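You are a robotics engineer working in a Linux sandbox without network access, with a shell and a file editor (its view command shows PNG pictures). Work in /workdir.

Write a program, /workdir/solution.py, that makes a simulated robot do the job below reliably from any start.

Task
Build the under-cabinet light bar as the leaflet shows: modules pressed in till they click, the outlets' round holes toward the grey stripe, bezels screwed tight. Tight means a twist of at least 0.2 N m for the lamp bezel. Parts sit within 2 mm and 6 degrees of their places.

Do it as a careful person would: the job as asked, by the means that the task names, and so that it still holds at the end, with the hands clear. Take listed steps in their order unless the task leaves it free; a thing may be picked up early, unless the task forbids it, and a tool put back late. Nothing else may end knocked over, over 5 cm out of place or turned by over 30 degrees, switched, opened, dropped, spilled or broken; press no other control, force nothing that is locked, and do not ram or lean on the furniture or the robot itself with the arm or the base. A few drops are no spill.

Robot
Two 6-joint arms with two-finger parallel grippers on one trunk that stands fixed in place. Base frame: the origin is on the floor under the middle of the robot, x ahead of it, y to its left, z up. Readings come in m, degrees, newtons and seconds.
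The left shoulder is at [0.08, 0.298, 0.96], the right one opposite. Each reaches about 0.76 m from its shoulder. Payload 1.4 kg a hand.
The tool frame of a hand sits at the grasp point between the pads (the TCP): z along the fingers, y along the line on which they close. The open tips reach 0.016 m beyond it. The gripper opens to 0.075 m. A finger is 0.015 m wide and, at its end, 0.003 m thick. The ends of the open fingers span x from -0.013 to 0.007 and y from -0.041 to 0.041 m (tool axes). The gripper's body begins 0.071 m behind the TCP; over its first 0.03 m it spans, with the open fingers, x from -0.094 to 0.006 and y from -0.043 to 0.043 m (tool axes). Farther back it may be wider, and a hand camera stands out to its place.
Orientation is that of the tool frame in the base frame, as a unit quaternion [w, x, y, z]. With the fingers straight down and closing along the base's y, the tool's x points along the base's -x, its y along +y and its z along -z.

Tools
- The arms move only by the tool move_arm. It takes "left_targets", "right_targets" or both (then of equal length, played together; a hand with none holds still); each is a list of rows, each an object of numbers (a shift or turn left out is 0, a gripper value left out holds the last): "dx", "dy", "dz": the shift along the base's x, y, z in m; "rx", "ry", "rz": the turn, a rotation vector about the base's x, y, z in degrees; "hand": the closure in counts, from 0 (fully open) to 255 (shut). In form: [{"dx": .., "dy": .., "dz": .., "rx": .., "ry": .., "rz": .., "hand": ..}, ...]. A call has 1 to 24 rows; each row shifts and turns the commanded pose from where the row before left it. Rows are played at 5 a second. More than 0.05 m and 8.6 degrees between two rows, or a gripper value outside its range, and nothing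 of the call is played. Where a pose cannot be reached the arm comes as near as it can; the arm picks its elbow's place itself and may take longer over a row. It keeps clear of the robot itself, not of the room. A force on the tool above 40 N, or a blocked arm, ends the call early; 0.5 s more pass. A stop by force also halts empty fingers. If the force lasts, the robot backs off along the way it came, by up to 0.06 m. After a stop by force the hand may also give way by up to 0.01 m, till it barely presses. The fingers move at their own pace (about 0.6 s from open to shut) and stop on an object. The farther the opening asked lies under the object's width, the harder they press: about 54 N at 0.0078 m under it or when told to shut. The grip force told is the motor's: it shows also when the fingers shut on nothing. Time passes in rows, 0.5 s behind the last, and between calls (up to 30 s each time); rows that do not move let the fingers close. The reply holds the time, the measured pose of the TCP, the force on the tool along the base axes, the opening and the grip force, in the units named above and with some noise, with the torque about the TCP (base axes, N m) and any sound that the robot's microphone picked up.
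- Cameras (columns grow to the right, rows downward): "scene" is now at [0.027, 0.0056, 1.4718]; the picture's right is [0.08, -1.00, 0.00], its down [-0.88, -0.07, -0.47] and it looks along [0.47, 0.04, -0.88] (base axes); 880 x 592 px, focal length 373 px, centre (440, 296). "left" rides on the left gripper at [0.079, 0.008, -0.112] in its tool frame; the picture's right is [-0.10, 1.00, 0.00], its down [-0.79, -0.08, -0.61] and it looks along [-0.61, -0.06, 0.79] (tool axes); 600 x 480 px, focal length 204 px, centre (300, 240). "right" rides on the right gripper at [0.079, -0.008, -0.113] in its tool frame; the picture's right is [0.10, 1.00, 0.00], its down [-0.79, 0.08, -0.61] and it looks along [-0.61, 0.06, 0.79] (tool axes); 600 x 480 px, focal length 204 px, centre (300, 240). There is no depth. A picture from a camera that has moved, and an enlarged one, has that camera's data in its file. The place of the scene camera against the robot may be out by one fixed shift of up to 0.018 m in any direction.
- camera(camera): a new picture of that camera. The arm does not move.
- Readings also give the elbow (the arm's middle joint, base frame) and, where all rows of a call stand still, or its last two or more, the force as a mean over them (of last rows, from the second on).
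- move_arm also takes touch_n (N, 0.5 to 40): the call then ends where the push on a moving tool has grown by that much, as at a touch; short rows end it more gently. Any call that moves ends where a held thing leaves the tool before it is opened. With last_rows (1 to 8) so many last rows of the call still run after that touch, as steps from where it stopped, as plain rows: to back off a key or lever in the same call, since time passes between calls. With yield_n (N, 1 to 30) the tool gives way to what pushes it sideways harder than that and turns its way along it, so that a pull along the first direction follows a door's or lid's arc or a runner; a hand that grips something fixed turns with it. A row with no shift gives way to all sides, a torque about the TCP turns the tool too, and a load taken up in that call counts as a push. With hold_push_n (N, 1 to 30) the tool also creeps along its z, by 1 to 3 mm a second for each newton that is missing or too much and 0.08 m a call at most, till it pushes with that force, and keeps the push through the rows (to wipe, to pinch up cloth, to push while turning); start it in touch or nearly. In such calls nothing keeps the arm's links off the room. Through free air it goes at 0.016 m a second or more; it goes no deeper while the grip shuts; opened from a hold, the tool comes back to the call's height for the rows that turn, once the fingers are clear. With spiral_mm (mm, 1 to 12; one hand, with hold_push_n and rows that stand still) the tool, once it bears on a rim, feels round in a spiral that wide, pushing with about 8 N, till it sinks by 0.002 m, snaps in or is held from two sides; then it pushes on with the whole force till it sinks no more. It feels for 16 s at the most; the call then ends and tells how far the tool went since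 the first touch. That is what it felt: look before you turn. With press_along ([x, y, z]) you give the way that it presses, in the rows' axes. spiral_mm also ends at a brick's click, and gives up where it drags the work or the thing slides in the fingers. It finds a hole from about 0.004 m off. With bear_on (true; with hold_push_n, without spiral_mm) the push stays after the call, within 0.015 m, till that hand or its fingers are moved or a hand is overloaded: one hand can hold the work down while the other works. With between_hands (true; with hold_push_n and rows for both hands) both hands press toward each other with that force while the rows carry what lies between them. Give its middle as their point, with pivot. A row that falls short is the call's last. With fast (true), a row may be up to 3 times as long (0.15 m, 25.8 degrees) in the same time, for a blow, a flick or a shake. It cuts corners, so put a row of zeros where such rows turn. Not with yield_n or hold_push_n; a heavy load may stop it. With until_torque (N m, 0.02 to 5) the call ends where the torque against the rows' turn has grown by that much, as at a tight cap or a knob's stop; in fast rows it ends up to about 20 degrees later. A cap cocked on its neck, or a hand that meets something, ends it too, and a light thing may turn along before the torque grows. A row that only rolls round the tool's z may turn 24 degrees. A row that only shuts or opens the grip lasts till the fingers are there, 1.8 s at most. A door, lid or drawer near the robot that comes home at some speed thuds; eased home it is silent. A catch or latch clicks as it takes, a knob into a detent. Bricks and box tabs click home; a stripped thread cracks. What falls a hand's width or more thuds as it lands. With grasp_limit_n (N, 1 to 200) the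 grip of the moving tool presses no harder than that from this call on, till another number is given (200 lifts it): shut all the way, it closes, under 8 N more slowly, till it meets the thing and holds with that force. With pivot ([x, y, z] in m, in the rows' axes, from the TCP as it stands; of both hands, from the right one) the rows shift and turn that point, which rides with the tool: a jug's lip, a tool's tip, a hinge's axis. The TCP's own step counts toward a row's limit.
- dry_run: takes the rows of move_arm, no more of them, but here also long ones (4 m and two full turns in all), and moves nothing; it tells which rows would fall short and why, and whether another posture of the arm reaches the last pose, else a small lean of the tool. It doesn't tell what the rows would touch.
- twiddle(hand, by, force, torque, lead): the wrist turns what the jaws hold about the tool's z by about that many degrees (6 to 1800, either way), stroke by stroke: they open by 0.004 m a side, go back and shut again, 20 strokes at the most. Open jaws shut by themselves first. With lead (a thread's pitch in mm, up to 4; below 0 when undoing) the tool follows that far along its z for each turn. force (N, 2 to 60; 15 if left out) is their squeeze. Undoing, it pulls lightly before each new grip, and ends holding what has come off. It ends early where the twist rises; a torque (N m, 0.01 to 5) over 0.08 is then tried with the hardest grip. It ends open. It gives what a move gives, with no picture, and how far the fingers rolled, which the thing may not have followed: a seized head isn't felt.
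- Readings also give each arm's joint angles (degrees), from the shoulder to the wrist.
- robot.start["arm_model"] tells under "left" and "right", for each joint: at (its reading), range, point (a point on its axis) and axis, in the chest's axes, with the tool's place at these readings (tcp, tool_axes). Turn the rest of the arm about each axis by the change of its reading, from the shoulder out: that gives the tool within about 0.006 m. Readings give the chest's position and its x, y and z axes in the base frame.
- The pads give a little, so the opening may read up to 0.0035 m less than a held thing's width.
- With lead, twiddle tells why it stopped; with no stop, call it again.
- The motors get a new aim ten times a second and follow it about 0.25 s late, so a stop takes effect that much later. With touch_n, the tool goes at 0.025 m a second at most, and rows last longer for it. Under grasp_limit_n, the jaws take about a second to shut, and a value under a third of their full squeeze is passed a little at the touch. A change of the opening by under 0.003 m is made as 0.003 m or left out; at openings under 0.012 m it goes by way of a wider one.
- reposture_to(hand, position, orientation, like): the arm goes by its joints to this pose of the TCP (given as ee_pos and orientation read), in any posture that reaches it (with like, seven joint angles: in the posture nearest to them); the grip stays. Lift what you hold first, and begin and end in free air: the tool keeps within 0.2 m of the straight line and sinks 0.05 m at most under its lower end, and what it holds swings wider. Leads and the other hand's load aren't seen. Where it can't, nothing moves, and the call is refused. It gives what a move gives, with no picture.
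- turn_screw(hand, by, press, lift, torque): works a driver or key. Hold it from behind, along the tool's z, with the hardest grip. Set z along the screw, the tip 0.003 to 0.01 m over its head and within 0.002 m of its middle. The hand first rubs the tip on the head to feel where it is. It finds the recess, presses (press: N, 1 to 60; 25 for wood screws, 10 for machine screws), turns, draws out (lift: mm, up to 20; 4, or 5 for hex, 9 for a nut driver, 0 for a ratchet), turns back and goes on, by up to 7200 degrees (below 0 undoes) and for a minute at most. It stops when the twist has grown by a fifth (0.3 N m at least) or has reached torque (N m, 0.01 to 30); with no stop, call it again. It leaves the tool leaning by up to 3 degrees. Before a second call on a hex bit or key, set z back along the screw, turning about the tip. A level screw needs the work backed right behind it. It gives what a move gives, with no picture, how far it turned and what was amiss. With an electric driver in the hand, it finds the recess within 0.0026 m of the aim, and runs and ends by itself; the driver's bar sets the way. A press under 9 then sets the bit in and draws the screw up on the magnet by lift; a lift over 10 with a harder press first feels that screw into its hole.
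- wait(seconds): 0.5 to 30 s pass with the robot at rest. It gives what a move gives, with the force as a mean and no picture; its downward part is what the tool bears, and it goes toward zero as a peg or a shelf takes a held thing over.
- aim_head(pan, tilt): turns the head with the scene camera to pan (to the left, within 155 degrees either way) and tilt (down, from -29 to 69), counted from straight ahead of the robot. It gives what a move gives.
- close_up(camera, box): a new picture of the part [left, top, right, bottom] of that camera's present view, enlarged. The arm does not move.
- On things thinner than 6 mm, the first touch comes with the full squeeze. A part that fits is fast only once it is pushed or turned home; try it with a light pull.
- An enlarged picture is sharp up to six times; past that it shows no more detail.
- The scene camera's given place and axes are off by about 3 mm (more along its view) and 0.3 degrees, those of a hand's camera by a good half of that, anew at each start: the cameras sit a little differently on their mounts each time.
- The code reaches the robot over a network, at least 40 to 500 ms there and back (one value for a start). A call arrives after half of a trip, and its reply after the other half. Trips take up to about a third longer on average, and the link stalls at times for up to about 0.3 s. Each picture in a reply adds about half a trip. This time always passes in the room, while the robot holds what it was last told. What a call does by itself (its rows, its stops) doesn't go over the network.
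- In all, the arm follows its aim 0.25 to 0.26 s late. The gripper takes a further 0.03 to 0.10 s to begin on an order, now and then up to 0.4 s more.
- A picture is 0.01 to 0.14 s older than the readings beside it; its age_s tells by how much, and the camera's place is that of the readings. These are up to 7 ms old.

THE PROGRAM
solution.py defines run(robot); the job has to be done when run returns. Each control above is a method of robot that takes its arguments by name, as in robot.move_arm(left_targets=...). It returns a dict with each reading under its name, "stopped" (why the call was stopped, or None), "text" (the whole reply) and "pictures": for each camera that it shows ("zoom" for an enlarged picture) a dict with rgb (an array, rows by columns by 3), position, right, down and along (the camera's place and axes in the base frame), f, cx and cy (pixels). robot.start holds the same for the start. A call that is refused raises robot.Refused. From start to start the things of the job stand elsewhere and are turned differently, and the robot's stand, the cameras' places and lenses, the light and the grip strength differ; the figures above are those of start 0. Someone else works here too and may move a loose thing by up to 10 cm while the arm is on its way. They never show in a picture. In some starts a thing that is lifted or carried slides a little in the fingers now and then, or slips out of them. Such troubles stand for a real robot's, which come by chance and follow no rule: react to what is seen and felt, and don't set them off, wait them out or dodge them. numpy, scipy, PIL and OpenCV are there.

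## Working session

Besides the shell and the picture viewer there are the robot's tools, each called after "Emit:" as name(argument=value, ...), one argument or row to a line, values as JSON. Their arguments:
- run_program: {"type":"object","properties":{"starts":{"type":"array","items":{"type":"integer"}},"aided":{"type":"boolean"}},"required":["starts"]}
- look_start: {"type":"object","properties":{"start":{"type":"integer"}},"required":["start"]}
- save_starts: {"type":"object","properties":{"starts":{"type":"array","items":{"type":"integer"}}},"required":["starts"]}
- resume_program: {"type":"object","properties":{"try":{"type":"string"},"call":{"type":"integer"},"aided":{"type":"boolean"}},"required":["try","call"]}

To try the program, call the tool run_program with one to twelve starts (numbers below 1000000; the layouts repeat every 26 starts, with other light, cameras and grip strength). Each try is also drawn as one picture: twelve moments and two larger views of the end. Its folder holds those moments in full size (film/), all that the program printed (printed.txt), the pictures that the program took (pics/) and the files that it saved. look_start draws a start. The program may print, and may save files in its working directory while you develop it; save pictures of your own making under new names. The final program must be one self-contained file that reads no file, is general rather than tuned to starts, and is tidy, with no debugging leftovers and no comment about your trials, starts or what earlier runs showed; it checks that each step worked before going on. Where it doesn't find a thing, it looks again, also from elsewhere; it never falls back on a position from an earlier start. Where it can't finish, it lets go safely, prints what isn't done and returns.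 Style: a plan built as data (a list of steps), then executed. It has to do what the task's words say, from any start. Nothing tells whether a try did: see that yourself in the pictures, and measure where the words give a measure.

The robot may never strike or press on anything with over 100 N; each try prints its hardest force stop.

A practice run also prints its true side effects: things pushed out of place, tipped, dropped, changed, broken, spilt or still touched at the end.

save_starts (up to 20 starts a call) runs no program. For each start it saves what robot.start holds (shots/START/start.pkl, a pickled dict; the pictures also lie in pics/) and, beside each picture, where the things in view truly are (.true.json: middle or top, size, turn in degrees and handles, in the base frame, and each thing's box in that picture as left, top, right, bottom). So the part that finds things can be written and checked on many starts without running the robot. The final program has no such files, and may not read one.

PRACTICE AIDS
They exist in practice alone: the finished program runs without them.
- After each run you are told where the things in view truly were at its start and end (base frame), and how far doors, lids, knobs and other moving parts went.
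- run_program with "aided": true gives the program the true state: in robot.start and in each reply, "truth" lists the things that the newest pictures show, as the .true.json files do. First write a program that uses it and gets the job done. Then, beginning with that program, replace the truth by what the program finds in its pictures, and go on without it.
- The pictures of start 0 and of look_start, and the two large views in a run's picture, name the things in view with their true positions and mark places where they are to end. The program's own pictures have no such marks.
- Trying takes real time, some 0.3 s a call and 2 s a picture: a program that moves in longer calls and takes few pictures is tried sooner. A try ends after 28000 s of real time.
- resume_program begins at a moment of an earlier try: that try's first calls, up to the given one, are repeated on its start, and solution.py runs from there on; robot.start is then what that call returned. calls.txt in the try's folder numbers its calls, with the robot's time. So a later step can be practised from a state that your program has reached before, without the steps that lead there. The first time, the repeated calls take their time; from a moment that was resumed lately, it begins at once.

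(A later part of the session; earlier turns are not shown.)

```bash
cd /workdir && cat src/f_survey.py src/g_planner.py
```

```text
# ---------------------------------------------------------------- the table seen from the head

AREA_X, AREA_Y = (0.16, 0.86), (-0.60, 0.60)
MAP_SCALE = 1400
OUTLINES = [("lens", 10.05, 180, ("lamp", "reflector", "lens")), ("bezel", 39, 180, ("bezel",)),
            ("outlet", 32.05, 7.5, ("outlet",)), ("cover", 29.9, 5, ("cover",))]
LEAST_MATCH = {"lamp": 0.55, "reflector": 0.38, "lens": 0.65, "bezel": 0.47, "outlet": 0.42, "cover": 0.45}
HALF_TURN = upright(0, 0, 0, 180)


class Part:
    """A loose part. An outlet's or a cover's yaw may be out by a half turn while it is not sure."""

    def __init__(self, kind, pose, facing=1.0):
        self.kind, self.pose, self.belief, self.set_downs = kind, pose, 0.0, 0
        self.weigh(facing)

    @property
    def sure(self):
        return self.belief > 0.3

    @property
    def standing(self):
        return self.pose[2, 3] < TABLE_Z + 1.5 * MM and lean_of(self.pose) < 2

    def weigh(self, facing):
        """Adds what a picture tells of the way it faces. Tells whether the pose stays."""
        belief = self.belief + facing
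        self.pose, self.belief = self.pose if belief >= 0 else self.pose @ HALF_TURN, min(abs(belief), 1.5)
        return belief >= 0


def overhead(pictures, camera_pose):
    """The head's pictures joined into one that looks straight down from the same eye."""
    eye, axes = camera_pose[:3, 3], np.array([[0.0, -1, 0], [-1, 0, 0], [0, 0, -1]])
    f, centre = MAP_SCALE * (eye[2] - TABLE_Z), MAP_SCALE * np.array([AREA_Y[1] - eye[1], AREA_X[1] - eye[0]])
    size = tuple(int(MAP_SCALE * np.ptp(span)) for span in (AREA_Y, AREA_X))
    rgb = np.zeros((size[1], size[0], 3), np.uint8)

    def lens(focal, middle):
        return np.array([[focal, 0, middle[0] - 0.5], [0, focal, middle[1] - 0.5], [0, 0, 1]])

    for picture in pictures:
        warp = lens(picture.f, picture.centre) @ camera_pose[:3, :3].T @ axes @ np.linalg.inv(lens(f, centre))
        cv2.warpPerspective(picture.rgb, warp, size, rgb, cv2.INTER_LINEAR | cv2.WARP_INVERSE_MAP,
                            cv2.BORDER_TRANSPARENT)
    return Picture("map", {"rgb": rgb, "f": f, "cx": centre[0], "cy": centre[1], "position": eye,
                           "right": axes[:, 0], "down": axes[:, 1], "along": axes[:, 2]})


def search_outline(view, samples, height, yaws, count):
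    """The best upright poses anywhere on the table for level edges at one height."""
    field = cv2.resize(cv2.GaussianBlur(view.field(), (0, 0), 1.0), None, fx=0.5, fy=0.5,
                       interpolation=cv2.INTER_AREA)
    eye = view.read[:3, 3]
    scale = view.f / (eye[2] - height) / 2
    scores = []
    for yaw in yaws:
        points, tangents = ((samples[:, k:k + 3] @ turn(2, yaw).T)[:, 1::-1] * -1 for k in (0, 3))
        pixels = np.rint(points * scale).astype(int)
        half = abs(pixels).max(0)
        template = np.zeros((2 * half[1] + 1, 2 * half[0] + 1, 4), np.float32)
        code = edge_code(np.c_[tangents[:, 1], -tangents[:, 0]], samples[:, 9]) / len(samples)
        np.add.at(template, tuple((pixels + half).T[::-1]), code)
        padded = cv2.copyMakeBorder(field, half[1], half[1], half[0], half[0], cv2.BORDER_CONSTANT)
        scores.append(cv2.matchTemplate(padded, template, cv2.TM_CCORR))
    scores = np.array(scores)
    best = scores.max(0)
    found = []
    for row, column in peaks(best, count, 15):
        y, x = eye[1::-1] - (np.array([column, row]) + 0.5 - view.centre / 2) / scale
        found.append((best[row, column], x, y, yaws[scores[:, row, column].argmax()]))
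    return found


def find_bar(view, built):
    """Score, place and yaw of the housing."""
    level = built.samples[(abs(built.samples[:, 2]) < 7 * MM) & (built.samples[:, 9] != 0)]
    yaw = search_outline(view, level, BAR_Z, np.arange(-36, 37, 3), 1)[0][3]
    return search_outline(view, level, BAR_Z, yaw + np.arange(-2, 2.1), 1)[0]


def match_shape(view, shape, x, y, yaws, span, blockers):
    """Score and pose of the best fit of a whole upright shape near a place."""
    back = inverse(view.read)
    steps = np.arange(-span, span + 0.1) * MM
    shifts = np.array([(a, b, 0) for a in steps for b in steps])
    best = (0.0, None)
    for yaw in yaws:
        pose = upright(x, y, TABLE_Z, yaw)
        edges = visible_edges(view, shape, back @ pose, blockers)
        if len(edges) > 40:
            scores = shift_scores(view, edges, shifts @ back[:3, :3].T)
            if scores.max() > best[0]:
                best = (float(scores.max()), shifted(pose, shifts[scores.argmax()]))
    return best


def colours(picture, pose, points):
    """Colours at points (mm) of a thing whose pose is given in the camera's axes."""
    return picture.sample(picture.project(apply(pose, np.array(points, float) * MM))[None])[0]


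def ring(radius, z):
    return [(radius * math.cos(a), radius * math.sin(a), z) for a in np.arange(12) * np.pi / 6]


def patch(x, y, z, count=5):
    return list(itertools.product(*(np.linspace(np.min(v), np.max(v), count if np.ptp(v) else 1) for v in (x, y, z))))


def tint(rgb, table):
    """Brightness, warmth and greenness of colours against the table's."""
    red, green, blue = np.moveaxis(np.log(np.asarray(rgb, np.float32) + 4) - np.log(table + 4), -1, 0)
    return (red + green + blue) / 3, red - blue, green - (red + blue) / 2


def colour_fits(kind, shade):
    """Whether a thing's colours, given by shade for points on it, suit this kind."""
    def grey(points, darkest):
        light, warmth, green = np.median(shade(points), 1)
        return light > darkest and warmth < -0.2 and abs(green) < 0.12

    if kind == "bezel":
        return np.median(shade(ring(8, 39))[0]) < np.median(shade(ring(21, 39))[0]) - 0.6
    if kind == "cover":
        return grey(patch((-35, 35), (-3, 3), 30), -0.8)
    if kind == "outlet":
        return grey(patch((-17, 17), (-12, 12), 32, 2) + patch(0, (-14, 14), 32, 2), -1.2)
    z = 18 if kind == "lamp" else 12
    light, _, green = shade(patch((-9, 9), (-9, 9), z, 9))
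    yellow = np.percentile(green, 92) - np.percentile(green, 10) > 0.1 and np.median(light) > 0
    even = np.ptp(np.percentile(np.r_[light, shade(ring(14, 11))[0]], (8, 92))) < 0.25 and np.median(light) > 0.1
    if kind == "lamp":
        return yellow and grey(ring(15, 15.6), -0.2)
    if kind == "lens":
        return even and not yellow and grey(ring(14, 11), 0.1)
    return not even and not yellow and np.median(shade(ring(17.8, 10.9))[1]) < -0.1


def module_kind(shade, eye):
    """Which module it is; eye is the camera's place in the module's axes."""
    if np.median(shade(patch((-9, 9), (-6, 6), 35))[2]) < -0.12:
        return "switch"
    if abs(eye[0]) > abs(eye[1]):
        side = patch(math.copysign(21, eye[0]), (-12, 12), 26.5)
    else:
        side = patch((-15, 15), math.copysign(17.5, eye[1]), 26.5)
    light = np.median(shade(side)[0]) + np.median(shade(patch((-17, 17), (-12, 12), 32, 2))[0])
    return "outlet" if light > 0.48 else "usb"


def facing(kind, picture, pose):
    """Above 0 if an outlet's hole or a cover's slot is where its shape has it, below 0 if opposite."""
    if kind == "outlet":
        ahead, behind = (np.sort(colours(picture, pose, patch((6.5 * s, 10 * s), (-1.5, 1.5), 32)).mean(1))[12]
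                         for s in (1, -1))
        return float((behind - ahead) / (max(ahead, behind) + 5))
    if kind == "cover":
        eye = unit(inverse(pose)[:3, 3] - (0, 0, 15 * MM))
        left, middle, right = (np.log(colours(picture, pose, patch(x, math.copysign(7.75, eye[1]), (3, 19))) + 6)
                               for x in ((-30, -17), (-8, 8), (17, 30)))
        contrast = np.percentile(abs(middle - (left + right) / 2).max(1), 65)
        slot = np.clip((contrast - 0.13) * 10, -1, 1) * np.clip(abs(eye[1]) * 6 - 0.8, 0, 1)
        return float(-np.sign(eye[1]) * slot * (1 if slot > 0 else np.clip(abs(unit(eye[:2])[1]) * 4 - 2.2, 0, 1)))
    return 1.0


def table_colour(view, bar):
    return np.median(colours(view, inverse(view.read) @ bar, patch((-300, -60), (-BAR_END, BAR_END), -33, 20)), 0)


def find_parts(view, bar):
    """Every upright part on the table, the clearest first."""
    back, table = inverse(view.read), table_colour(view, bar)
    blockers = [(BAR, back @ bar, 1 * MM)]
    found = []
    for outline, height, step, kinds in OUTLINES:
        samples = SHAPES[outline].samples
        top = samples[(abs(samples[:, 2] - height * MM) < 0.2 * MM) & (samples[:, 5] == 0)]
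        places = search_outline(view, top, TABLE_Z + height * MM, np.arange(0, 180, step), 30)
        for (score, x, y, yaw), kind in itertools.product(places, kinds):
            if score < 0.3 or (abs(apply(inverse(bar), (x, y, 0))[:2]) < (45 * MM, (BAR_END + 16) * MM)).all():
                continue
            yaws = [0] if kind in ROUND else yaw + step * np.array([-0.35, 0, 0.35])
            score, pose = match_shape(view, SHAPES[kind], x, y, yaws, 5 if kind == "lamp" else 3, blockers)

            def shade(points):
                return np.array(tint(colours(view, back @ pose, points), table))

            if score > LEAST_MATCH[kind] and colour_fits(kind, shade):
                name = module_kind(shade, inverse(back @ pose)[:3, 3]) if kind == "outlet" else kind
                if name == "usb" and abs(facing("outlet", view, back @ pose)) > 0.5:
                    name = "outlet"
                found.append((score, Part(name, pose, facing(name, view, back @ pose))))
    parts = []
    for _, part in sorted(found, key=lambda entry: -entry[0]):
        if all(norm(part.pose[:2, 3] - other.pose[:2, 3]) > 33 * MM for other in parts):
            parts.append(part)
    return parts


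def find_clutter(view, bar, parts):
    """Heights of the coloured things that lie on the table, over the overhead picture's pixels."""
    coloured = abs(tint(cv2.GaussianBlur(view.image, (0, 0), 2), table_colour(view, bar))[2]) > 0.1
    coloured[:, ndimage.binary_dilation(coloured.mean(0) > 0.5, iterations=8)] = False
    coloured = cv2.morphologyEx(coloured.astype(np.uint8), cv2.MORPH_OPEN, np.ones((5, 5), np.uint8))
    for part in parts:
        corners = view.project(apply(inverse(view.read) @ part.pose, np.vstack(SHAPES[part.kind].hulls)))
        outline = cv2.convexHull(corners.astype(np.int32))
        cv2.fillConvexPoly(coloured, outline, 0)
        cv2.polylines(coloured, [outline], True, 0, 24)
    return coloured * np.float32(0.016)


def find_leaflet(view, bar):
    """The pose of the leaflet's foot: the nearest long straight edge behind the housing."""
    level = LEAFLET.samples[:, 2] == 0
    lines = [line for line in search_outline(view, LEAFLET.samples[level], TABLE_Z, np.arange(-6, 6.1, 0.5), 60)
             if line[1] > bar[0, 3] + 0.1]
    _, x, y, yaw = min((line for line in lines if line[0] > 0.75 * lines[0][0]), key=lambda line: line[1],
                       default=(0, AREA_X[1], 0, 0))
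    foot, sides = upright(x, y, TABLE_Z, yaw), LEAFLET.samples[~level]
    seen = inverse(view.read) @ foot
    edges = np.c_[apply(seen, sides[:, :3]), sides[:, 3:6] @ seen[:3, :3].T, sides[:, [9, 11]]]
    steps = np.arange(-200, 200)[:, None] * MM
    return shifted(foot, steps[shift_scores(view, edges, steps * seen[:3, 1]).argmax()] * foot[:3, 1])
# ---------------------------------------------------------------- choosing grasps

GRID = 2 * MM
GRID_CORNER, GRID_SIZE = np.array([-0.1, -0.8]), (520, 800)
PLATFORM_X, PLATFORM_Z = 0.17, 0.905
TIP = np.array([7, 0, 15.5]) * MM
PINCH_HEIGHT = {"lamp": 9, "reflector": 3.5, "lens": 5, "bezel": 22, "outlet": 24, "usb": 24, "switch": 24,
                "cover": 20}
OPENING = {"lamp": 54, "reflector": 54, "lens": 54, "bezel": 72, "outlet": 56, "usb": 56, "switch": 56, "cover": 36}
SYMMETRY = {"lamp": 36, "reflector": 36, "lens": 36, "bezel": 36, "outlet": 1, "usb": 2, "switch": 2, "cover": 1}
TILTS = np.arange(-12, 61, 3.0)
LEAN = 7.0
NOWHERE, DETOUR = 1000.0, 7.0

Step = collections.namedtuple("Step", "name kind seat place secure")
Grasp = collections.namedtuple("Grasp", "cost side opening heading tilt bank")


def finger_points(gap):
    half = gap / MM / 2
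    outline = [(7.2, 15.5, 2.8), (1, 15.5, 2.8), (-6, 15.5, 2.8), (7.4, 8, 4.3), (-11, 8, 4.3), (7.5, -2, 6),
               (-19, -2, 6), (7.6, -12, 8), (-26, -12, 8), (8, -26, 14), (-36, -26, 14), (8, -42, 21), (-48, -42, 21),
               (8.5, -60, 29), (-60, -60, 29)]
    return np.array([(x, side * (half + y), z) for side in (-1, 1) for x, z, thick in outline
                     for y in (0, thick)]) * MM


def body_points(side):
    """The gripper's body, the camera and its boom in the tool frame."""
    view, up = np.array([-0.61, 0, 0.79]), np.array([0.79, 0, 0.61])
    camera = np.array([79, 8 if side == "left" else -8, -112]) - 12 * view
    cube = [camera + a * view + b * up + (0, c, 0) for a, b, c in itertools.product((-13, 0, 13), repeat=3)]
    boom = np.linspace(camera + 6 * up, (0, 0, -150), 6)
    body = list(itertools.product((-94, -45, 9), (-48, -24, 0, 24, 48), (-71, -101)))
    return np.vstack([cube, boom, body]) * MM


def reach_cost(side, poses):
    q, spare = solve(side, poses[:, :3, :3], poses[:, :3, 3])
    slack = np.minimum(q - JOINT_LOW, JOINT_HIGH - q)[:, [0, 1, 3, 4, 5]].min(1)
    return (NOWHERE * ((spare < 2 * MM) | (slack < 7)) + np.interp(spare / MM, (2, 5, 12, 22), (7, 2.5, 0.8, 0))
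            + np.clip(1 - slack / 25, 0, 1) * 2 + (q[:, 5] / 100) ** 2)


class Room:
    """The height of everything on the table, to keep the hands off it."""

    def __init__(self, clutter, things):
        x, y = GRID_CORNER[:, None, None] + GRID * np.indices(GRID_SIZE)
        pixels = np.dstack([AREA_Y[1] - y, AREA_X[1] - x]).astype(np.float32) * MAP_SCALE
        self.top = cv2.remap(clutter, pixels, None, cv2.INTER_NEAREST, borderMode=cv2.BORDER_REPLICATE)
        self.top += np.float32(TABLE_Z)
        self.top[x < PLATFORM_X] = PLATFORM_Z
        hulls = [apply(pose, hull) for shape, pose in things for hull in shape.hulls]
        for hull in sorted(hulls, key=lambda corners: corners[:, 2].max()):
            outline = cv2.convexHull(np.rint(16 * (hull[:, 1::-1] - GRID_CORNER[::-1]) / GRID).astype(np.int32))
            cv2.fillConvexPoly(self.top, outline, float(hull[:, 2].max()), shift=4)
        self._widened = {}

    def height(self, points, margin):
        """The greatest height within the margin (mm) round each point."""
        if margin not in self._widened:
            disc = cv2.getStructuringElement(cv2.MORPH_ELLIPSE, (2 * round(margin * MM / GRID) + 1,) * 2)
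            self._widened[margin] = cv2.dilate(self.top, disc)
        cells = np.clip(np.rint((points[..., :2] - GRID_CORNER) / GRID).astype(int), 0, np.array(GRID_SIZE) - 1)
        return self._widened[margin][cells[..., 0], cells[..., 1]]

    def headroom(self, poses, points, margin):
        """For each tool pose, how far the lowest of its points stays above things."""
        world = points @ poses[:, :3, :3].transpose(0, 2, 1) + poses[:, None, :3, 3]
        return (world[..., 2] - self.height(world, margin)).min(1)

    def cost(self, side, poses, gap):
        """How awkward tool poses are: by reach, joint limits and nearness to things."""
        cost = reach_cost(side, poses)
        within = cost < NOWHERE
        poses, fingers, body = poses[within], finger_points(gap), body_points(side)
        tight = self.headroom(poses, body, 6) / MM
        near = NOWHERE * ((tight < 2) | (self.headroom(poses, fingers, 0) < 1 * MM))
        near += np.clip(1 - tight / 15, 0, 1) * 4 + np.clip(1 - self.headroom(poses, body, 20) / 0.02, 0, 1) * 1.5
        for margin, price in ((2, 3), (4, 1), (8, 0.5)):
            near += price * (self.headroom(poses, fingers, margin) < 0)
        cost[within] += near
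        return cost

    def open_spots(self, bar, count):
        """Places before the housing with the most bare table round them."""
        room = ndimage.distance_transform_edt(self.top < TABLE_Z + 1 * MM) * GRID
        x, y = GRID_CORNER[:, None, None] + GRID * np.indices(GRID_SIZE)
        worth = np.minimum(room, 0.075) - 0.08 * np.hypot(x - 0.39, y)
        worth[(x < 0.29) | (x > bar[0, 3]) | (abs(y - bar[1, 3]) > 0.26) | (room < 0.036)] = -1
        spots = []
        while len(spots) < count and worth.max() > -1:
            best = np.unravel_index(worth.argmax(), worth.shape)
            spots.append((x[best], y[best], room[best]))
            worth[np.hypot(x - x[best], y - y[best]) < 0.035] = -1
        return spots


def tipped(pivot, toward, angle):
    """The motion that tips things about a point so that their side in that direction goes down."""
    rotation = rot(np.cross((0, 0, 1), toward) * angle * DEG)
    return frame(pivot - rotation @ pivot, rotation)


def width_of(kind, heading):
    """A part's width between fingers whose heading is given in the part's axes."""
    if kind in ROUND:
        return (56 if kind == "bezel" else 38.5) * MM
    if kind == "cover":
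        return 15.5 * MM
    return (35 if abs(wrap(heading, 180)) < 45 else 42) * MM


def skew_of(kind, heading):
    """By how much the fingers are turned against a part's faces."""
    return 0 * heading if kind in ROUND else wrap(heading, 180 if kind == "cover" else 90)


def grasp_pose(kind, heading, tilt, bank=0.0):
    """The tool's pose in a part's axes."""
    rotation = attitude(heading, tilt, bank)
    short = 7 * np.clip(1 - tilt / 45, 0.1, 1)
    height = PINCH_HEIGHT[kind] + (0.3 * max(0, tilt - 35) if kind == "bezel" else 0)
    return frame(turn(2, heading) @ (-short * MM, 0, height * MM) - rotation @ TIP, rotation)


@functools.lru_cache(None)
def square_grasps(kind):
    """Headings, tilts and tool poses of the grasps that leave a part as it stands."""
    step = 10 if kind in ROUND else 180 if kind == "cover" else 90
    angles = np.array(list(itertools.product(np.arange(0.0, 360, step), TILTS)))
    return angles, np.array([grasp_pose(kind, *pair) for pair in angles])


@functools.lru_cache(None)
def skewed_grasps(kind):
    """Grasps that reach farther but twist or tilt the part, with what that costs."""
    steepest = {"cover": 35, "reflector": 10, "lens": 10}.get(kind, 15)
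    angles = np.array([(heading, tilt, bank) for heading in np.arange(0, 360, 7.5) for tilt in TILTS[TILTS > 15]
                       for bank in np.linspace(-steepest, steepest, 11) if abs(skew_of(kind, heading)) < 55])
    poses = np.array([grasp_pose(kind, *three) for three in angles])
    fingers = finger_points(OPENING[kind] * MM if kind in ROUND else OPEN)
    fingers = np.vstack([fingers, (fingers[:-2] + fingers[2:])[fingers[:-2, 1] * fingers[2:, 1] > 0] / 2])
    up = np.array([turn(2, heading) @ turn(0, bank)[:, 2] for heading, _, bank in angles])
    points = fingers @ poses[:, :3, :3].transpose(0, 2, 1) + poses[:, None, :3, 3]
    depth = np.max([SHAPES[kind].depth(points + back * MM * up[:, None]).max(1) for back in (0, 8, 16, 24)], 0)
    twist, tilt = (35, 14) if kind == "cover" else (22, 7)
    price = 1 + (skew_of(kind, angles[:, 0]) / twist) ** 2 + (angles[:, 2] / tilt) ** 2
    free = depth < -3 * MM
    return angles[free], poses[free], (price + np.clip(depth / MM + 6, 0, None))[free]


def mount_costs(room, side, step, bar, poses):
    """How awkward it is to fit a step's part with the tool at these poses in the part's axes."""
    seat = raised(bar @ step.seat, 13 * MM if step.kind == "cover" else 0)
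    width = 42 * MM if step.kind in MODULES else width_of(step.kind, 0)
    cost = room.cost(side, seat @ poses, width + (0 if step.kind in MODULES else 6 * MM))
    if step.kind == "lamp" or step.kind in MODULES:
        cost = np.maximum(cost, reach_cost(side, tipped(seat[:3, 3], outward(side, seat), LEAN) @ seat @ poses))
    tilt = np.arccos(-poses[:, 2, 2].clip(-1, 1)) / DEG
    return cost + ((tilt - 12) / 18) ** 2 + NOWHERE * (tilt > 46)


def direct_costs(room, step, bar):
    """For each arm and square grasp, the cost of fitting the part in the best of its equal turns."""
    _, poses = square_grasps(step.kind)
    folds = SYMMETRY[step.kind]
    return {side: np.tile(mount_costs(room, side, step, bar, poses).reshape(folds, -1).min(0), folds)
            for side in SIDES}


def choose_grasp(room, kind, pose, onward):
    """The best grasp of a part; onward gives what fitting it would cost from each square grasp."""
    angles, poses = square_grasps(kind)
    openings = [(OPENING[kind] * MM, 0), ((OPENING[kind] - 7) * MM, 2.5)]
    found, easiest = [], NOWHERE
    for side, (opening, narrow) in itertools.product(SIDES, openings):
        cost = room.cost(side, pose @ poses, opening) + narrow
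        easiest = min(easiest, cost.min())
        cost += np.minimum(onward[side], DETOUR + (angles[:, 1] / 30) ** 2)
        found.append(Grasp(cost.min(), side, opening, *angles[cost.argmin()], 0.0))
    if easiest > 4:
        angles, poses, price = skewed_grasps(kind)
        for side, (opening, narrow) in itertools.product(SIDES, openings if kind in ROUND else [(OPEN, 0)]):
            cost = room.cost(side, pose @ poses, opening) + narrow + price + DETOUR + (angles[:, 1] / 30) ** 2
            found.append(Grasp(cost.min(), side, opening, *angles[cost.argmin()]))
    return min(found)


def choose_spot(room, bar, side, kind, held, onward):
    """Where and how turned to set a held part down, so that it can be taken up and fitted."""
    _, poses = square_grasps(kind)
    usable = {arm: onward[arm] < NOWHERE for arm in SIDES}
    yaws = np.arange(0, 360, 10)
    best = (3 * NOWHERE, None)
    for x, y, free in room.open_spots(bar, 14):
        places = np.array([upright(x, y, TABLE_Z, yaw) for yaw in yaws])
        cost = room.cost(side, places @ inverse(held), OPENING[kind] * MM) * 1.0
        cost += np.clip((0.065 if kind == "cover" else 0.05) - free, 0, 1) * 150
        corners = np.vstack(SHAPES[kind].hulls)
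        cost += 2 * NOWHERE * (room.headroom(places, corners, 6) < -1 * MM)
        again = None
        for k in np.argsort(cost):
            if cost[k] >= best[0]:
                break
            if again is None or kind not in ROUND:
                again = min((room.cost(arm, places[k] @ poses[usable[arm]], OPENING[kind] * MM)
                             + onward[arm][usable[arm]]).min(initial=40) for arm in SIDES)
            if cost[k] + again < best[0]:
                best = (cost[k] + again, places[k])
    return best


def choose_stroke(room, side, place):
    """Headings, clockwise, and the tilt for the longest easy stroke round a bezel."""
    away = inverse(place)[:3, :3] @ outward(side, place)
    headings = math.atan2(away[1], away[0]) / DEG + np.arange(90, -91, -6)
    options = []
    for tilt in np.arange(0, 43, 3):
        costs = room.cost(side, np.array([place @ grasp_pose("bezel", heading, tilt) for heading in headings]), 0.07)
        for count in range(5, 19):
            worst = np.lib.stride_tricks.sliding_window_view(costs, count).max(1)
            first = worst.argmin()
            options.append((worst[first] + 70 / count + (tilt / 25) ** 2, tilt, first, count))
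    _, tilt, first, count = min(options)
    return headings[first:first + count], tilt
```

```bash
cd /workdir && cat src/h_bench.py src/i_handler.py
```

```text
# ---------------------------------------------------------------- keeping track of the table

CALIBRATION_VIEWS = [(0.45, 0.16, 0.88, -10, 15), (0.56, 0.16, 0.88, -20, 38), (0.50, 0.18, 0.87, 40, 15),
                     (0.47, 0.20, 0.87, -85, 20), (0.36, 0.17, 0.87, -30, 25), (0.46, 0.16, 0.86, -20, 0)]
TILES = list(itertools.product([(0.5, 0.84), (0.18, 0.53)], [(0.15, 0.58), (-0.2, 0.2), (-0.58, -0.15)]))
NUDGED = (1.5, 1.5, 0.3)
FOUND = 0.42


class Bench:
    """Knows what lies where, and moves the hands about above it."""

    def __init__(self, robot, kinds):
        self.robot, self.tracker = robot, Tracker()
        self.arms = {side: Arm(robot, self.tracker, side) for side in SIDES}
        self.needed = collections.Counter(kinds)
        self.parts, self.clutter, self.leaflet = [], None, None
        self.arm = self.arms[SIDES[0]]

    def room(self, without=None):
        loose = [(SHAPES[part.kind], part.pose) for part in self.parts if part is not without]
        return Room(self.clutter, [(self.tracker.built, self.tracker.bar()), (LEAFLET, self.leaflet)] + loose)

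    def begin(self):
        """Finds the housing, uses it to learn the arms' and cameras' errors, and then finds the parts."""
        tracker, arms = self.tracker, list(self.arms.values())
        self.robot.aim_head(pan=0, tilt=56)
        move_both(*arms, *(arm.sweep(PARK_JOINTS[arm.side]) for arm in arms))
        picture = self.head_picture()
        tracker.place_bar(*find_bar(overhead([picture], picture.read), BAR)[1:], (30, 30, 5))
        if tracker.fit([picture], "bar", 6) < 0.5:
            raise Trouble("the housing isn't to be seen")
        fitted = collections.Counter()
        for x, y, z, heading, tilt in CALIBRATION_VIEWS:
            poses = [frame((x, y * sign, z), attitude(heading * sign, tilt)) for sign in (1, -1)]
            move_both(*arms, *(arm.sweep(arm.wanted(pose)) for arm, pose in zip(arms, poses)))
            for arm in arms:
                span, rolls = [(40, np.arange(-8, 9, 2)), (25, np.arange(-6, 7, 2)), (20, (0,)), (10, (0,))][
                    min(3, fitted[arm.side])]
                fitted[arm.side] += tracker.fit([arm.picture()], "bar", span, rolls, least=0.6) >= 0.6
        move_both(*arms, *(arm.sweep(PARK_JOINTS[arm.side]) for arm in arms))
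        log("calibrated", dict(fitted), tracker.state[BAR_STATE], tracker.state[SCENE_STATE])  #D
        if min(fitted[side] for side in SIDES) < 3:
            raise Trouble("the hand cameras don't make out the housing")
        self.survey()

    def head_picture(self):
        return Picture("scene", self.robot.camera(camera="scene")["pictures"]["scene"])

    def head_view(self):
        """The table as the head sees it, in detail. The housing's place is brought up to date."""
        tracker, whole = self.tracker, self.head_picture()
        pictures, eye = [whole], tracker.camera(whole)
        for xs, ys in TILES:
            corners = whole.project(apply(inverse(eye), list(itertools.product(xs, ys, (TABLE_Z, BAR_Z)))))
            low, high = (np.clip(corner, 0, whole.size).round() for corner in (corners.min(0), corners.max(0)))
            pictures.append(Picture("scene", enlarge(self.robot, "scene", low, high)))
        view = overhead(pictures, eye)
        _, x, y, yaw = find_bar(view, tracker.built)
        if norm((x, y) - tracker.bar()[:2, 3]) > 6 * MM or abs(yaw - yaw_of(tracker.bar())) > 2:
            tracker.place_bar(x, y, yaw, (5, 5, 1.5))
        share = tracker.fit([whole], "bar", 6)
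        log("head: bar %.2f" % share, tracker.state[BAR_STATE], (x, y, yaw))  #D
        return view

    def survey(self):
        """Looks for all parts that are still to be fitted."""
        for arm in self.arms.values():
            self.park(arm)
        self.tracker.forget()
        view = self.head_view()
        bar = self.tracker.bar()
        found = find_parts(view, bar)
        found = [part for part in self.parts if not part.standing] + found
        self.parts = [part for kind, count in self.needed.items()
                      for part in [other for other in found if other.kind == kind][:count]]
        self.clutter, self.leaflet = find_clutter(view, bar, found), find_leaflet(view, bar)
        log("survey", len(found), *["%s(%d,%d)%s" % (p.kind, *p.pose[:2, 3] * 1000, "" if p.sure else "?") for p in self.parts])  #D
        keep(view.rgb, "survey")  #D

    def travel(self, arm, goal):
        """Goes up as far as is needed to clear things, across, and straight down to the goal."""
        tracker, room, start = self.tracker, self.room(), arm.pose()
        points = [finger_points(arm.gap), body_points(arm.side)]
        if tracker.holder == arm.side:
            points += [apply(tracker.part(), hull) for hull in tracker.shape.hulls]
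        for level in np.arange(min(start[2, 3], goal[2, 3]), 0.97, 0.012):
            ends = [raised(pose, max(0, level - pose[2, 3])) for pose in (start, goal)]
            way = np.linspace(*(joints(arm.side, pose) for pose in ends), 60)
            if room.headroom(np.array([forward(arm.side, q) for q in way]), np.vstack(points), 12).min() > 14 * MM:
                break
        if level > start[2, 3] + 2 * MM:
            arm.go(ends[0], 15 * MM, rest=1)
        across = arm.sweep(arm.wanted(ends[1]), pace=0.6 if tracker.holder == arm.side else 0.9)
        if level > goal[2, 3] + 2 * MM:
            arm.follow(across, rest=2)
            arm.go(goal, 10 * MM)
        else:
            arm.follow(across)

    def park(self, arm):
        if abs(arm.q - PARK_JOINTS[arm.side]).max() > 6:
            self.travel(arm, forward(arm.side, PARK_JOINTS[arm.side]))

    def call_up(self, side):
        """One arm, with the other one out of its way."""
        self.park(self.arms[SIDES[side == SIDES[0]]])
        self.arm = self.arms[side]
        return self.arm

    def look(self, arm, span, wide=False, rolls=(0,)):
        """Fits the followed part, and in a wide look the housing too.

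        Returns the enlarged picture and the shares of the part's and the housing's edges that were found.
        """
        tracker, housing = self.tracker, 0.0
        pictures = [arm.picture()] if wide else []
        corners = np.vstack(tracker.shape.hulls)
        middle = apply(tracker.seen(arm.view(), "part"), corners.mean(0))
        pictures.append(arm.picture(middle, 0.05 if wide else np.ptp(corners, axis=0).max() / 2 + (10 + span) * MM))
        if wide:
            housing = tracker.fit(pictures, "bar", 8, least=0.72)
        if 0.05 < housing < 0.72:
            tracker.loosen(BAR_STATE, (4, 4, 1))
            housing = tracker.fit(pictures, "bar", 22, (-4, -2, 0, 2, 4), least=0.6)
        share = tracker.fit(pictures[-1:], "part", span, rolls, least=FOUND)
        shown(tracker, pictures, share, housing, wide)  #D
        return pictures[-1], share, housing

    def viewpoints(self, place, axis=None):
        """Arms and poses that show a place from several sides; an axis is one to look along."""
        room, options = self.room(), []
        for side, back in itertools.product(SIDES, (0.0, 0.05, 0.1)):
            away = outward(side, place)
            angles = list(itertools.product(math.atan2(away[1], away[0]) / DEG + np.arange(-75, 76, 15), (5, 20, 35)))
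            poses = np.array([frame(place[:3, 3] - back * away + (0, 0, 0.09), attitude(*pair)) for pair in angles])
            rays = unit(place[:3, 3] - (poses @ self.tracker.mounts[side])[:, :3, 3])
            costs = room.cost(side, poses, OPEN) + 20 * back - (0 if axis is None else 8 * abs(rays @ axis))
            options += [(cost, side, pose, ray) for cost, pose, ray in zip(costs, poses, rays) if cost < 20]
        options.sort(key=lambda option: option[0])
        while options:
            _, side, pose, ray = options[0]
            yield side, pose
            options = [option for option in options if option[3] @ ray < 0.9]
# ---------------------------------------------------------------- taking up and setting down

GRIP = {"cover": 40, "reflector": 25, "lens": 25, "bezel": 25}
FULL_GRIP = 200


def height_of(kind):
    return max(hull[:, 2].max() for hull in SHAPES[kind].hulls)


def squeezed(kind, held):
    """Where a part ends up in the tool frame once the pads have squared and centred it."""
    closing = held[1, :3] * (1, 1, 0)
    if kind not in ROUND:
        closing[0 if kind == "cover" else abs(closing[:2]).argmin()] = 0
    swing = np.cross(held[:3, :3] @ unit(closing), (0, 1, 0))
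    rotation = rot(unit(swing) * math.asin(min(1.0, norm(swing)))) @ held[:3, :3]
    pinch = np.array([0, 0, PINCH_HEIGHT[kind] + 4]) * MM
    return frame(apply(held, pinch) * (1, 0, 1) - rotation @ pinch, rotation)


class Handler(Bench):
    """Takes parts up and sets them down."""

    def __init__(self, robot, kinds):
        super().__init__(robot, kinds)
        self.held, self.held_gap = None, 0.0

    def sight(self, arm, part):
        """Finds a loose part exactly. Tells whether it lies as was thought."""
        rolls = (0,) if part.kind in ROUND else (-6, -3, 0, 3, 6)
        picture, share, _ = self.look(arm, 14, wide=True, rolls=rolls)
        if share < FOUND:
            self.parts.remove(part)
            raise Trouble(f"the {part.kind} isn't where it was")
        pose = self.tracker.part()
        sense = facing(part.kind, picture, self.tracker.seen(picture, "part"))
        log("  sighted", part.kind, rel(inverse(part.pose) @ pose), "facing %.2f" % sense)  #D
        moved, part.pose = norm(pose[:3, 3] - part.pose[:3, 3]), pose
        return part.weigh(sense) and part.sure and moved < 10 * MM

    def watch(self, part):
        unrest = (0.1, 0, 0) if part.standing else (3, 4, 4)
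        self.tracker.follow(SHAPES[part.kind], part.pose, (6, 6, *unrest, 0 if part.kind in ROUND else 5))

    def inspect(self, part):
        """Looks at a part from close by till it is clear which way it faces."""
        axis = part.pose[:3, 1] if part.kind == "cover" else None
        for side, pose in itertools.islice(self.viewpoints(part.pose, axis), 4):
            arm = self.call_up(side)
            arm.spread(OPEN)
            self.travel(arm, pose)
            self.watch(part)
            self.sight(arm, part)
            if part.sure:
                return
        raise Trouble(f"it isn't clear which way the {part.kind} faces")

    def take(self, part, grasp):
        """Takes up a part. Returns the arm, or nothing if the part turned out to lie otherwise."""
        arm, tracker, kind = self.call_up(grasp.side), self.tracker, part.kind
        hold = grasp_pose(kind, grasp.heading, grasp.tilt, grasp.bank)
        away = turn(2, grasp.heading) @ turn(0, grasp.bank)[:, 2]
        top = height_of(kind) - PINCH_HEIGHT[kind] * MM
        square = not (grasp.bank or skew_of(kind, grasp.heading))

        def tool(up):
            return tracker.part() @ shifted(hold, up * away)

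        self.watch(part)
        arm.spread(grasp.opening)
        self.travel(arm, tool(top + 22 * MM))
        if not self.sight(arm, part):
            return None
        self.settle(arm, tool(top + 6 * MM), (4, 2.5, 5))
        arm.go(tool(0), 5 * MM)
        if self.look(arm, 3)[1] < FOUND:
            raise Trouble(f"the {kind} isn't between the fingers")
        self.settle(arm, tool(0), (3, 3.5, 1.5))
        if not square:
            arm.shut(6)
        arm.shut(GRIP.get(kind, FULL_GRIP))
        log("  shut", "%.1f" % (arm.gap * 1000))  #D
        if not -4.5 * MM < arm.gap - width_of(kind, grasp.heading) < 2 * MM:
            raise Trouble(f"the fingers didn't get hold of the {kind}")
        spread = (1.5, 1.5, 1.5, 1.5, 1.5, 1.5) if square else (6, 4, 4, 4, 8, 4)
        tracker.follow(SHAPES[kind], squeezed(kind, inverse(arm.pose()) @ tracker.part()), spread, arm.side)
        self.parts.remove(part)
        self.held, self.held_gap = part, arm.gap
        arm.rise(25 * MM)
        self.check_hold(arm, 4 if square else 12)
        return arm

    def settle(self, arm, pose, within):
        """Goes to a pose till the tool is so near (mm): along the heading, the closing line and upward."""
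        axes = np.array([np.cross(pose[:3, 1], (0, 0, 1)), pose[:3, 1], (0, 0, 1)])
        for _ in range(3):
            log("  settle", axes @ (arm.pose() - pose)[:3, 3] * 1000)  #D
            if (abs(axes @ (arm.pose() - pose)[:3, 3]) < np.array(within) * MM).all():
                return
            arm.go(pose, 6 * MM)

    def find_held(self, arm, span=4):
        """Finds how the part lies in the fingers now, and tells whether that worked."""
        if self.look(arm, span)[1] >= 0.55:
            return True
        self.tracker.loosen(PART_STATE, (5, 5, 5, 6, 6, 6))
        return self.look(arm, 14, rolls=(-10, 0, 10))[1] >= FOUND

    def check_hold(self, arm, span=4):
        if arm.gap < self.held_gap - 5 * MM or not self.find_held(arm, span):
            raise Trouble(f"the {self.held.kind} isn't in the fingers as it should be")

    def tool_for(self, pose):
        """The tool's pose that gives the held part this one."""
        return pose @ inverse(self.tracker.part())

    def release(self, arm, by=9 * MM):
        """Lets go; the tracker goes on following the part."""
        tracker = self.tracker
        arm.relax()
        pose = arm.pose() @ tracker.part()
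        arm.spread(min(OPEN, arm.gap + by))
        tracker.follow(tracker.shape, pose, (1.5, 1.5, 1.5, 2, 2, 2))
        self.held = None

    def set_down(self, arm, place):
        part, tracker = self.held, self.tracker
        self.travel(arm, self.tool_for(raised(place, 16 * MM)))
        tracker.loosen(PART_STATE, np.ones(6))
        self.find_held(arm)
        arm.go(self.tool_for(raised(place, 3 * MM)), 4 * MM, rest=1)
        arm.bear([(self.tool_for(place), force * DOWN) for force in (1, 2, 3)], tracker.part()[:3, 3], rest=2)
        self.release(arm, OPENING[part.kind] * MM - arm.gap)
        part.pose = upright(*tracker.part()[:2, 3], TABLE_Z, yaw_of(tracker.part()))
        log("  set down", rel(inverse(place) @ tracker.part()))  #D
        self.parts.append(part)
        arm.rise(height_of(part.kind) - (PINCH_HEIGHT[part.kind] - 15) * MM)

    def put_by(self, arm, step):
        """Sets the held part down where it can be taken up well for its step."""
        room, bar = self.room(), self.tracker.bar()
        cost, place = choose_spot(room, bar, arm.side, step.kind, self.tracker.part(), direct_costs(room, step, bar))
        if cost >= NOWHERE:
            raise Trouble(f"there is no room to set the {step.kind} down")
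        self.set_down(arm, place)

    def choose(self, step):
        """The part that suits a step best, and the grasp for it."""
        bar, options = self.tracker.bar(), []
        for part in self.parts:
            if part.kind == step.kind:
                room = self.room(without=part)
                grasp = choose_grasp(room, part.kind, part.pose, direct_costs(room, step, bar))
                options.append((grasp.cost - 6 * part.pose[1, 3], part, grasp))
        if not options:
            raise Trouble(f"no {step.kind} was found")
        _, part, grasp = min(options, key=lambda option: option[0])
        log("choose", part.kind, rel(part.pose)[[0, 1, 5]], grasp.side, np.array([grasp.cost, grasp.opening * 1000, *grasp[3:]]))  #D
        if grasp.cost >= NOWHERE:
            raise Trouble(f"the {step.kind} is out of reach")
        return part, grasp

    def fetch(self, step):
        """Gets a part into a hand such that it can be fitted. Returns the arm and the seat, turned to suit."""
        for _ in range(8):
            part, grasp = self.choose(step)
            if not part.sure:
                self.inspect(part)
                continue
            arm = self.take(part, grasp)
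            if arm is None:
                continue
            folds = SYMMETRY[step.kind]
            turns = np.array([upright(0, 0, 0, 360 * k / folds) for k in range(folds)])
            poses = turns @ inverse(self.tracker.part())
            costs = mount_costs(self.room(), arm.side, step, self.tracker.bar(), poses)
            log("  mount cost %.1f" % costs.min(), "held", rel(inverse(grasp_pose(step.kind, grasp.heading - skew_of(step.kind, grasp.heading), grasp.tilt)) @ inverse(self.tracker.part())))  #D
            allowed = DETOUR + (grasp.tilt / 30) ** 2 + 1 + 3 * part.set_downs
            if costs.min() < allowed and not (grasp.bank or skew_of(step.kind, grasp.heading)):
                return arm, step.seat @ turns[costs.argmin()]
            self.put_by(arm, step)
            part.set_downs += 1
        raise Trouble(f"no good hold on the {step.kind} was found")
```

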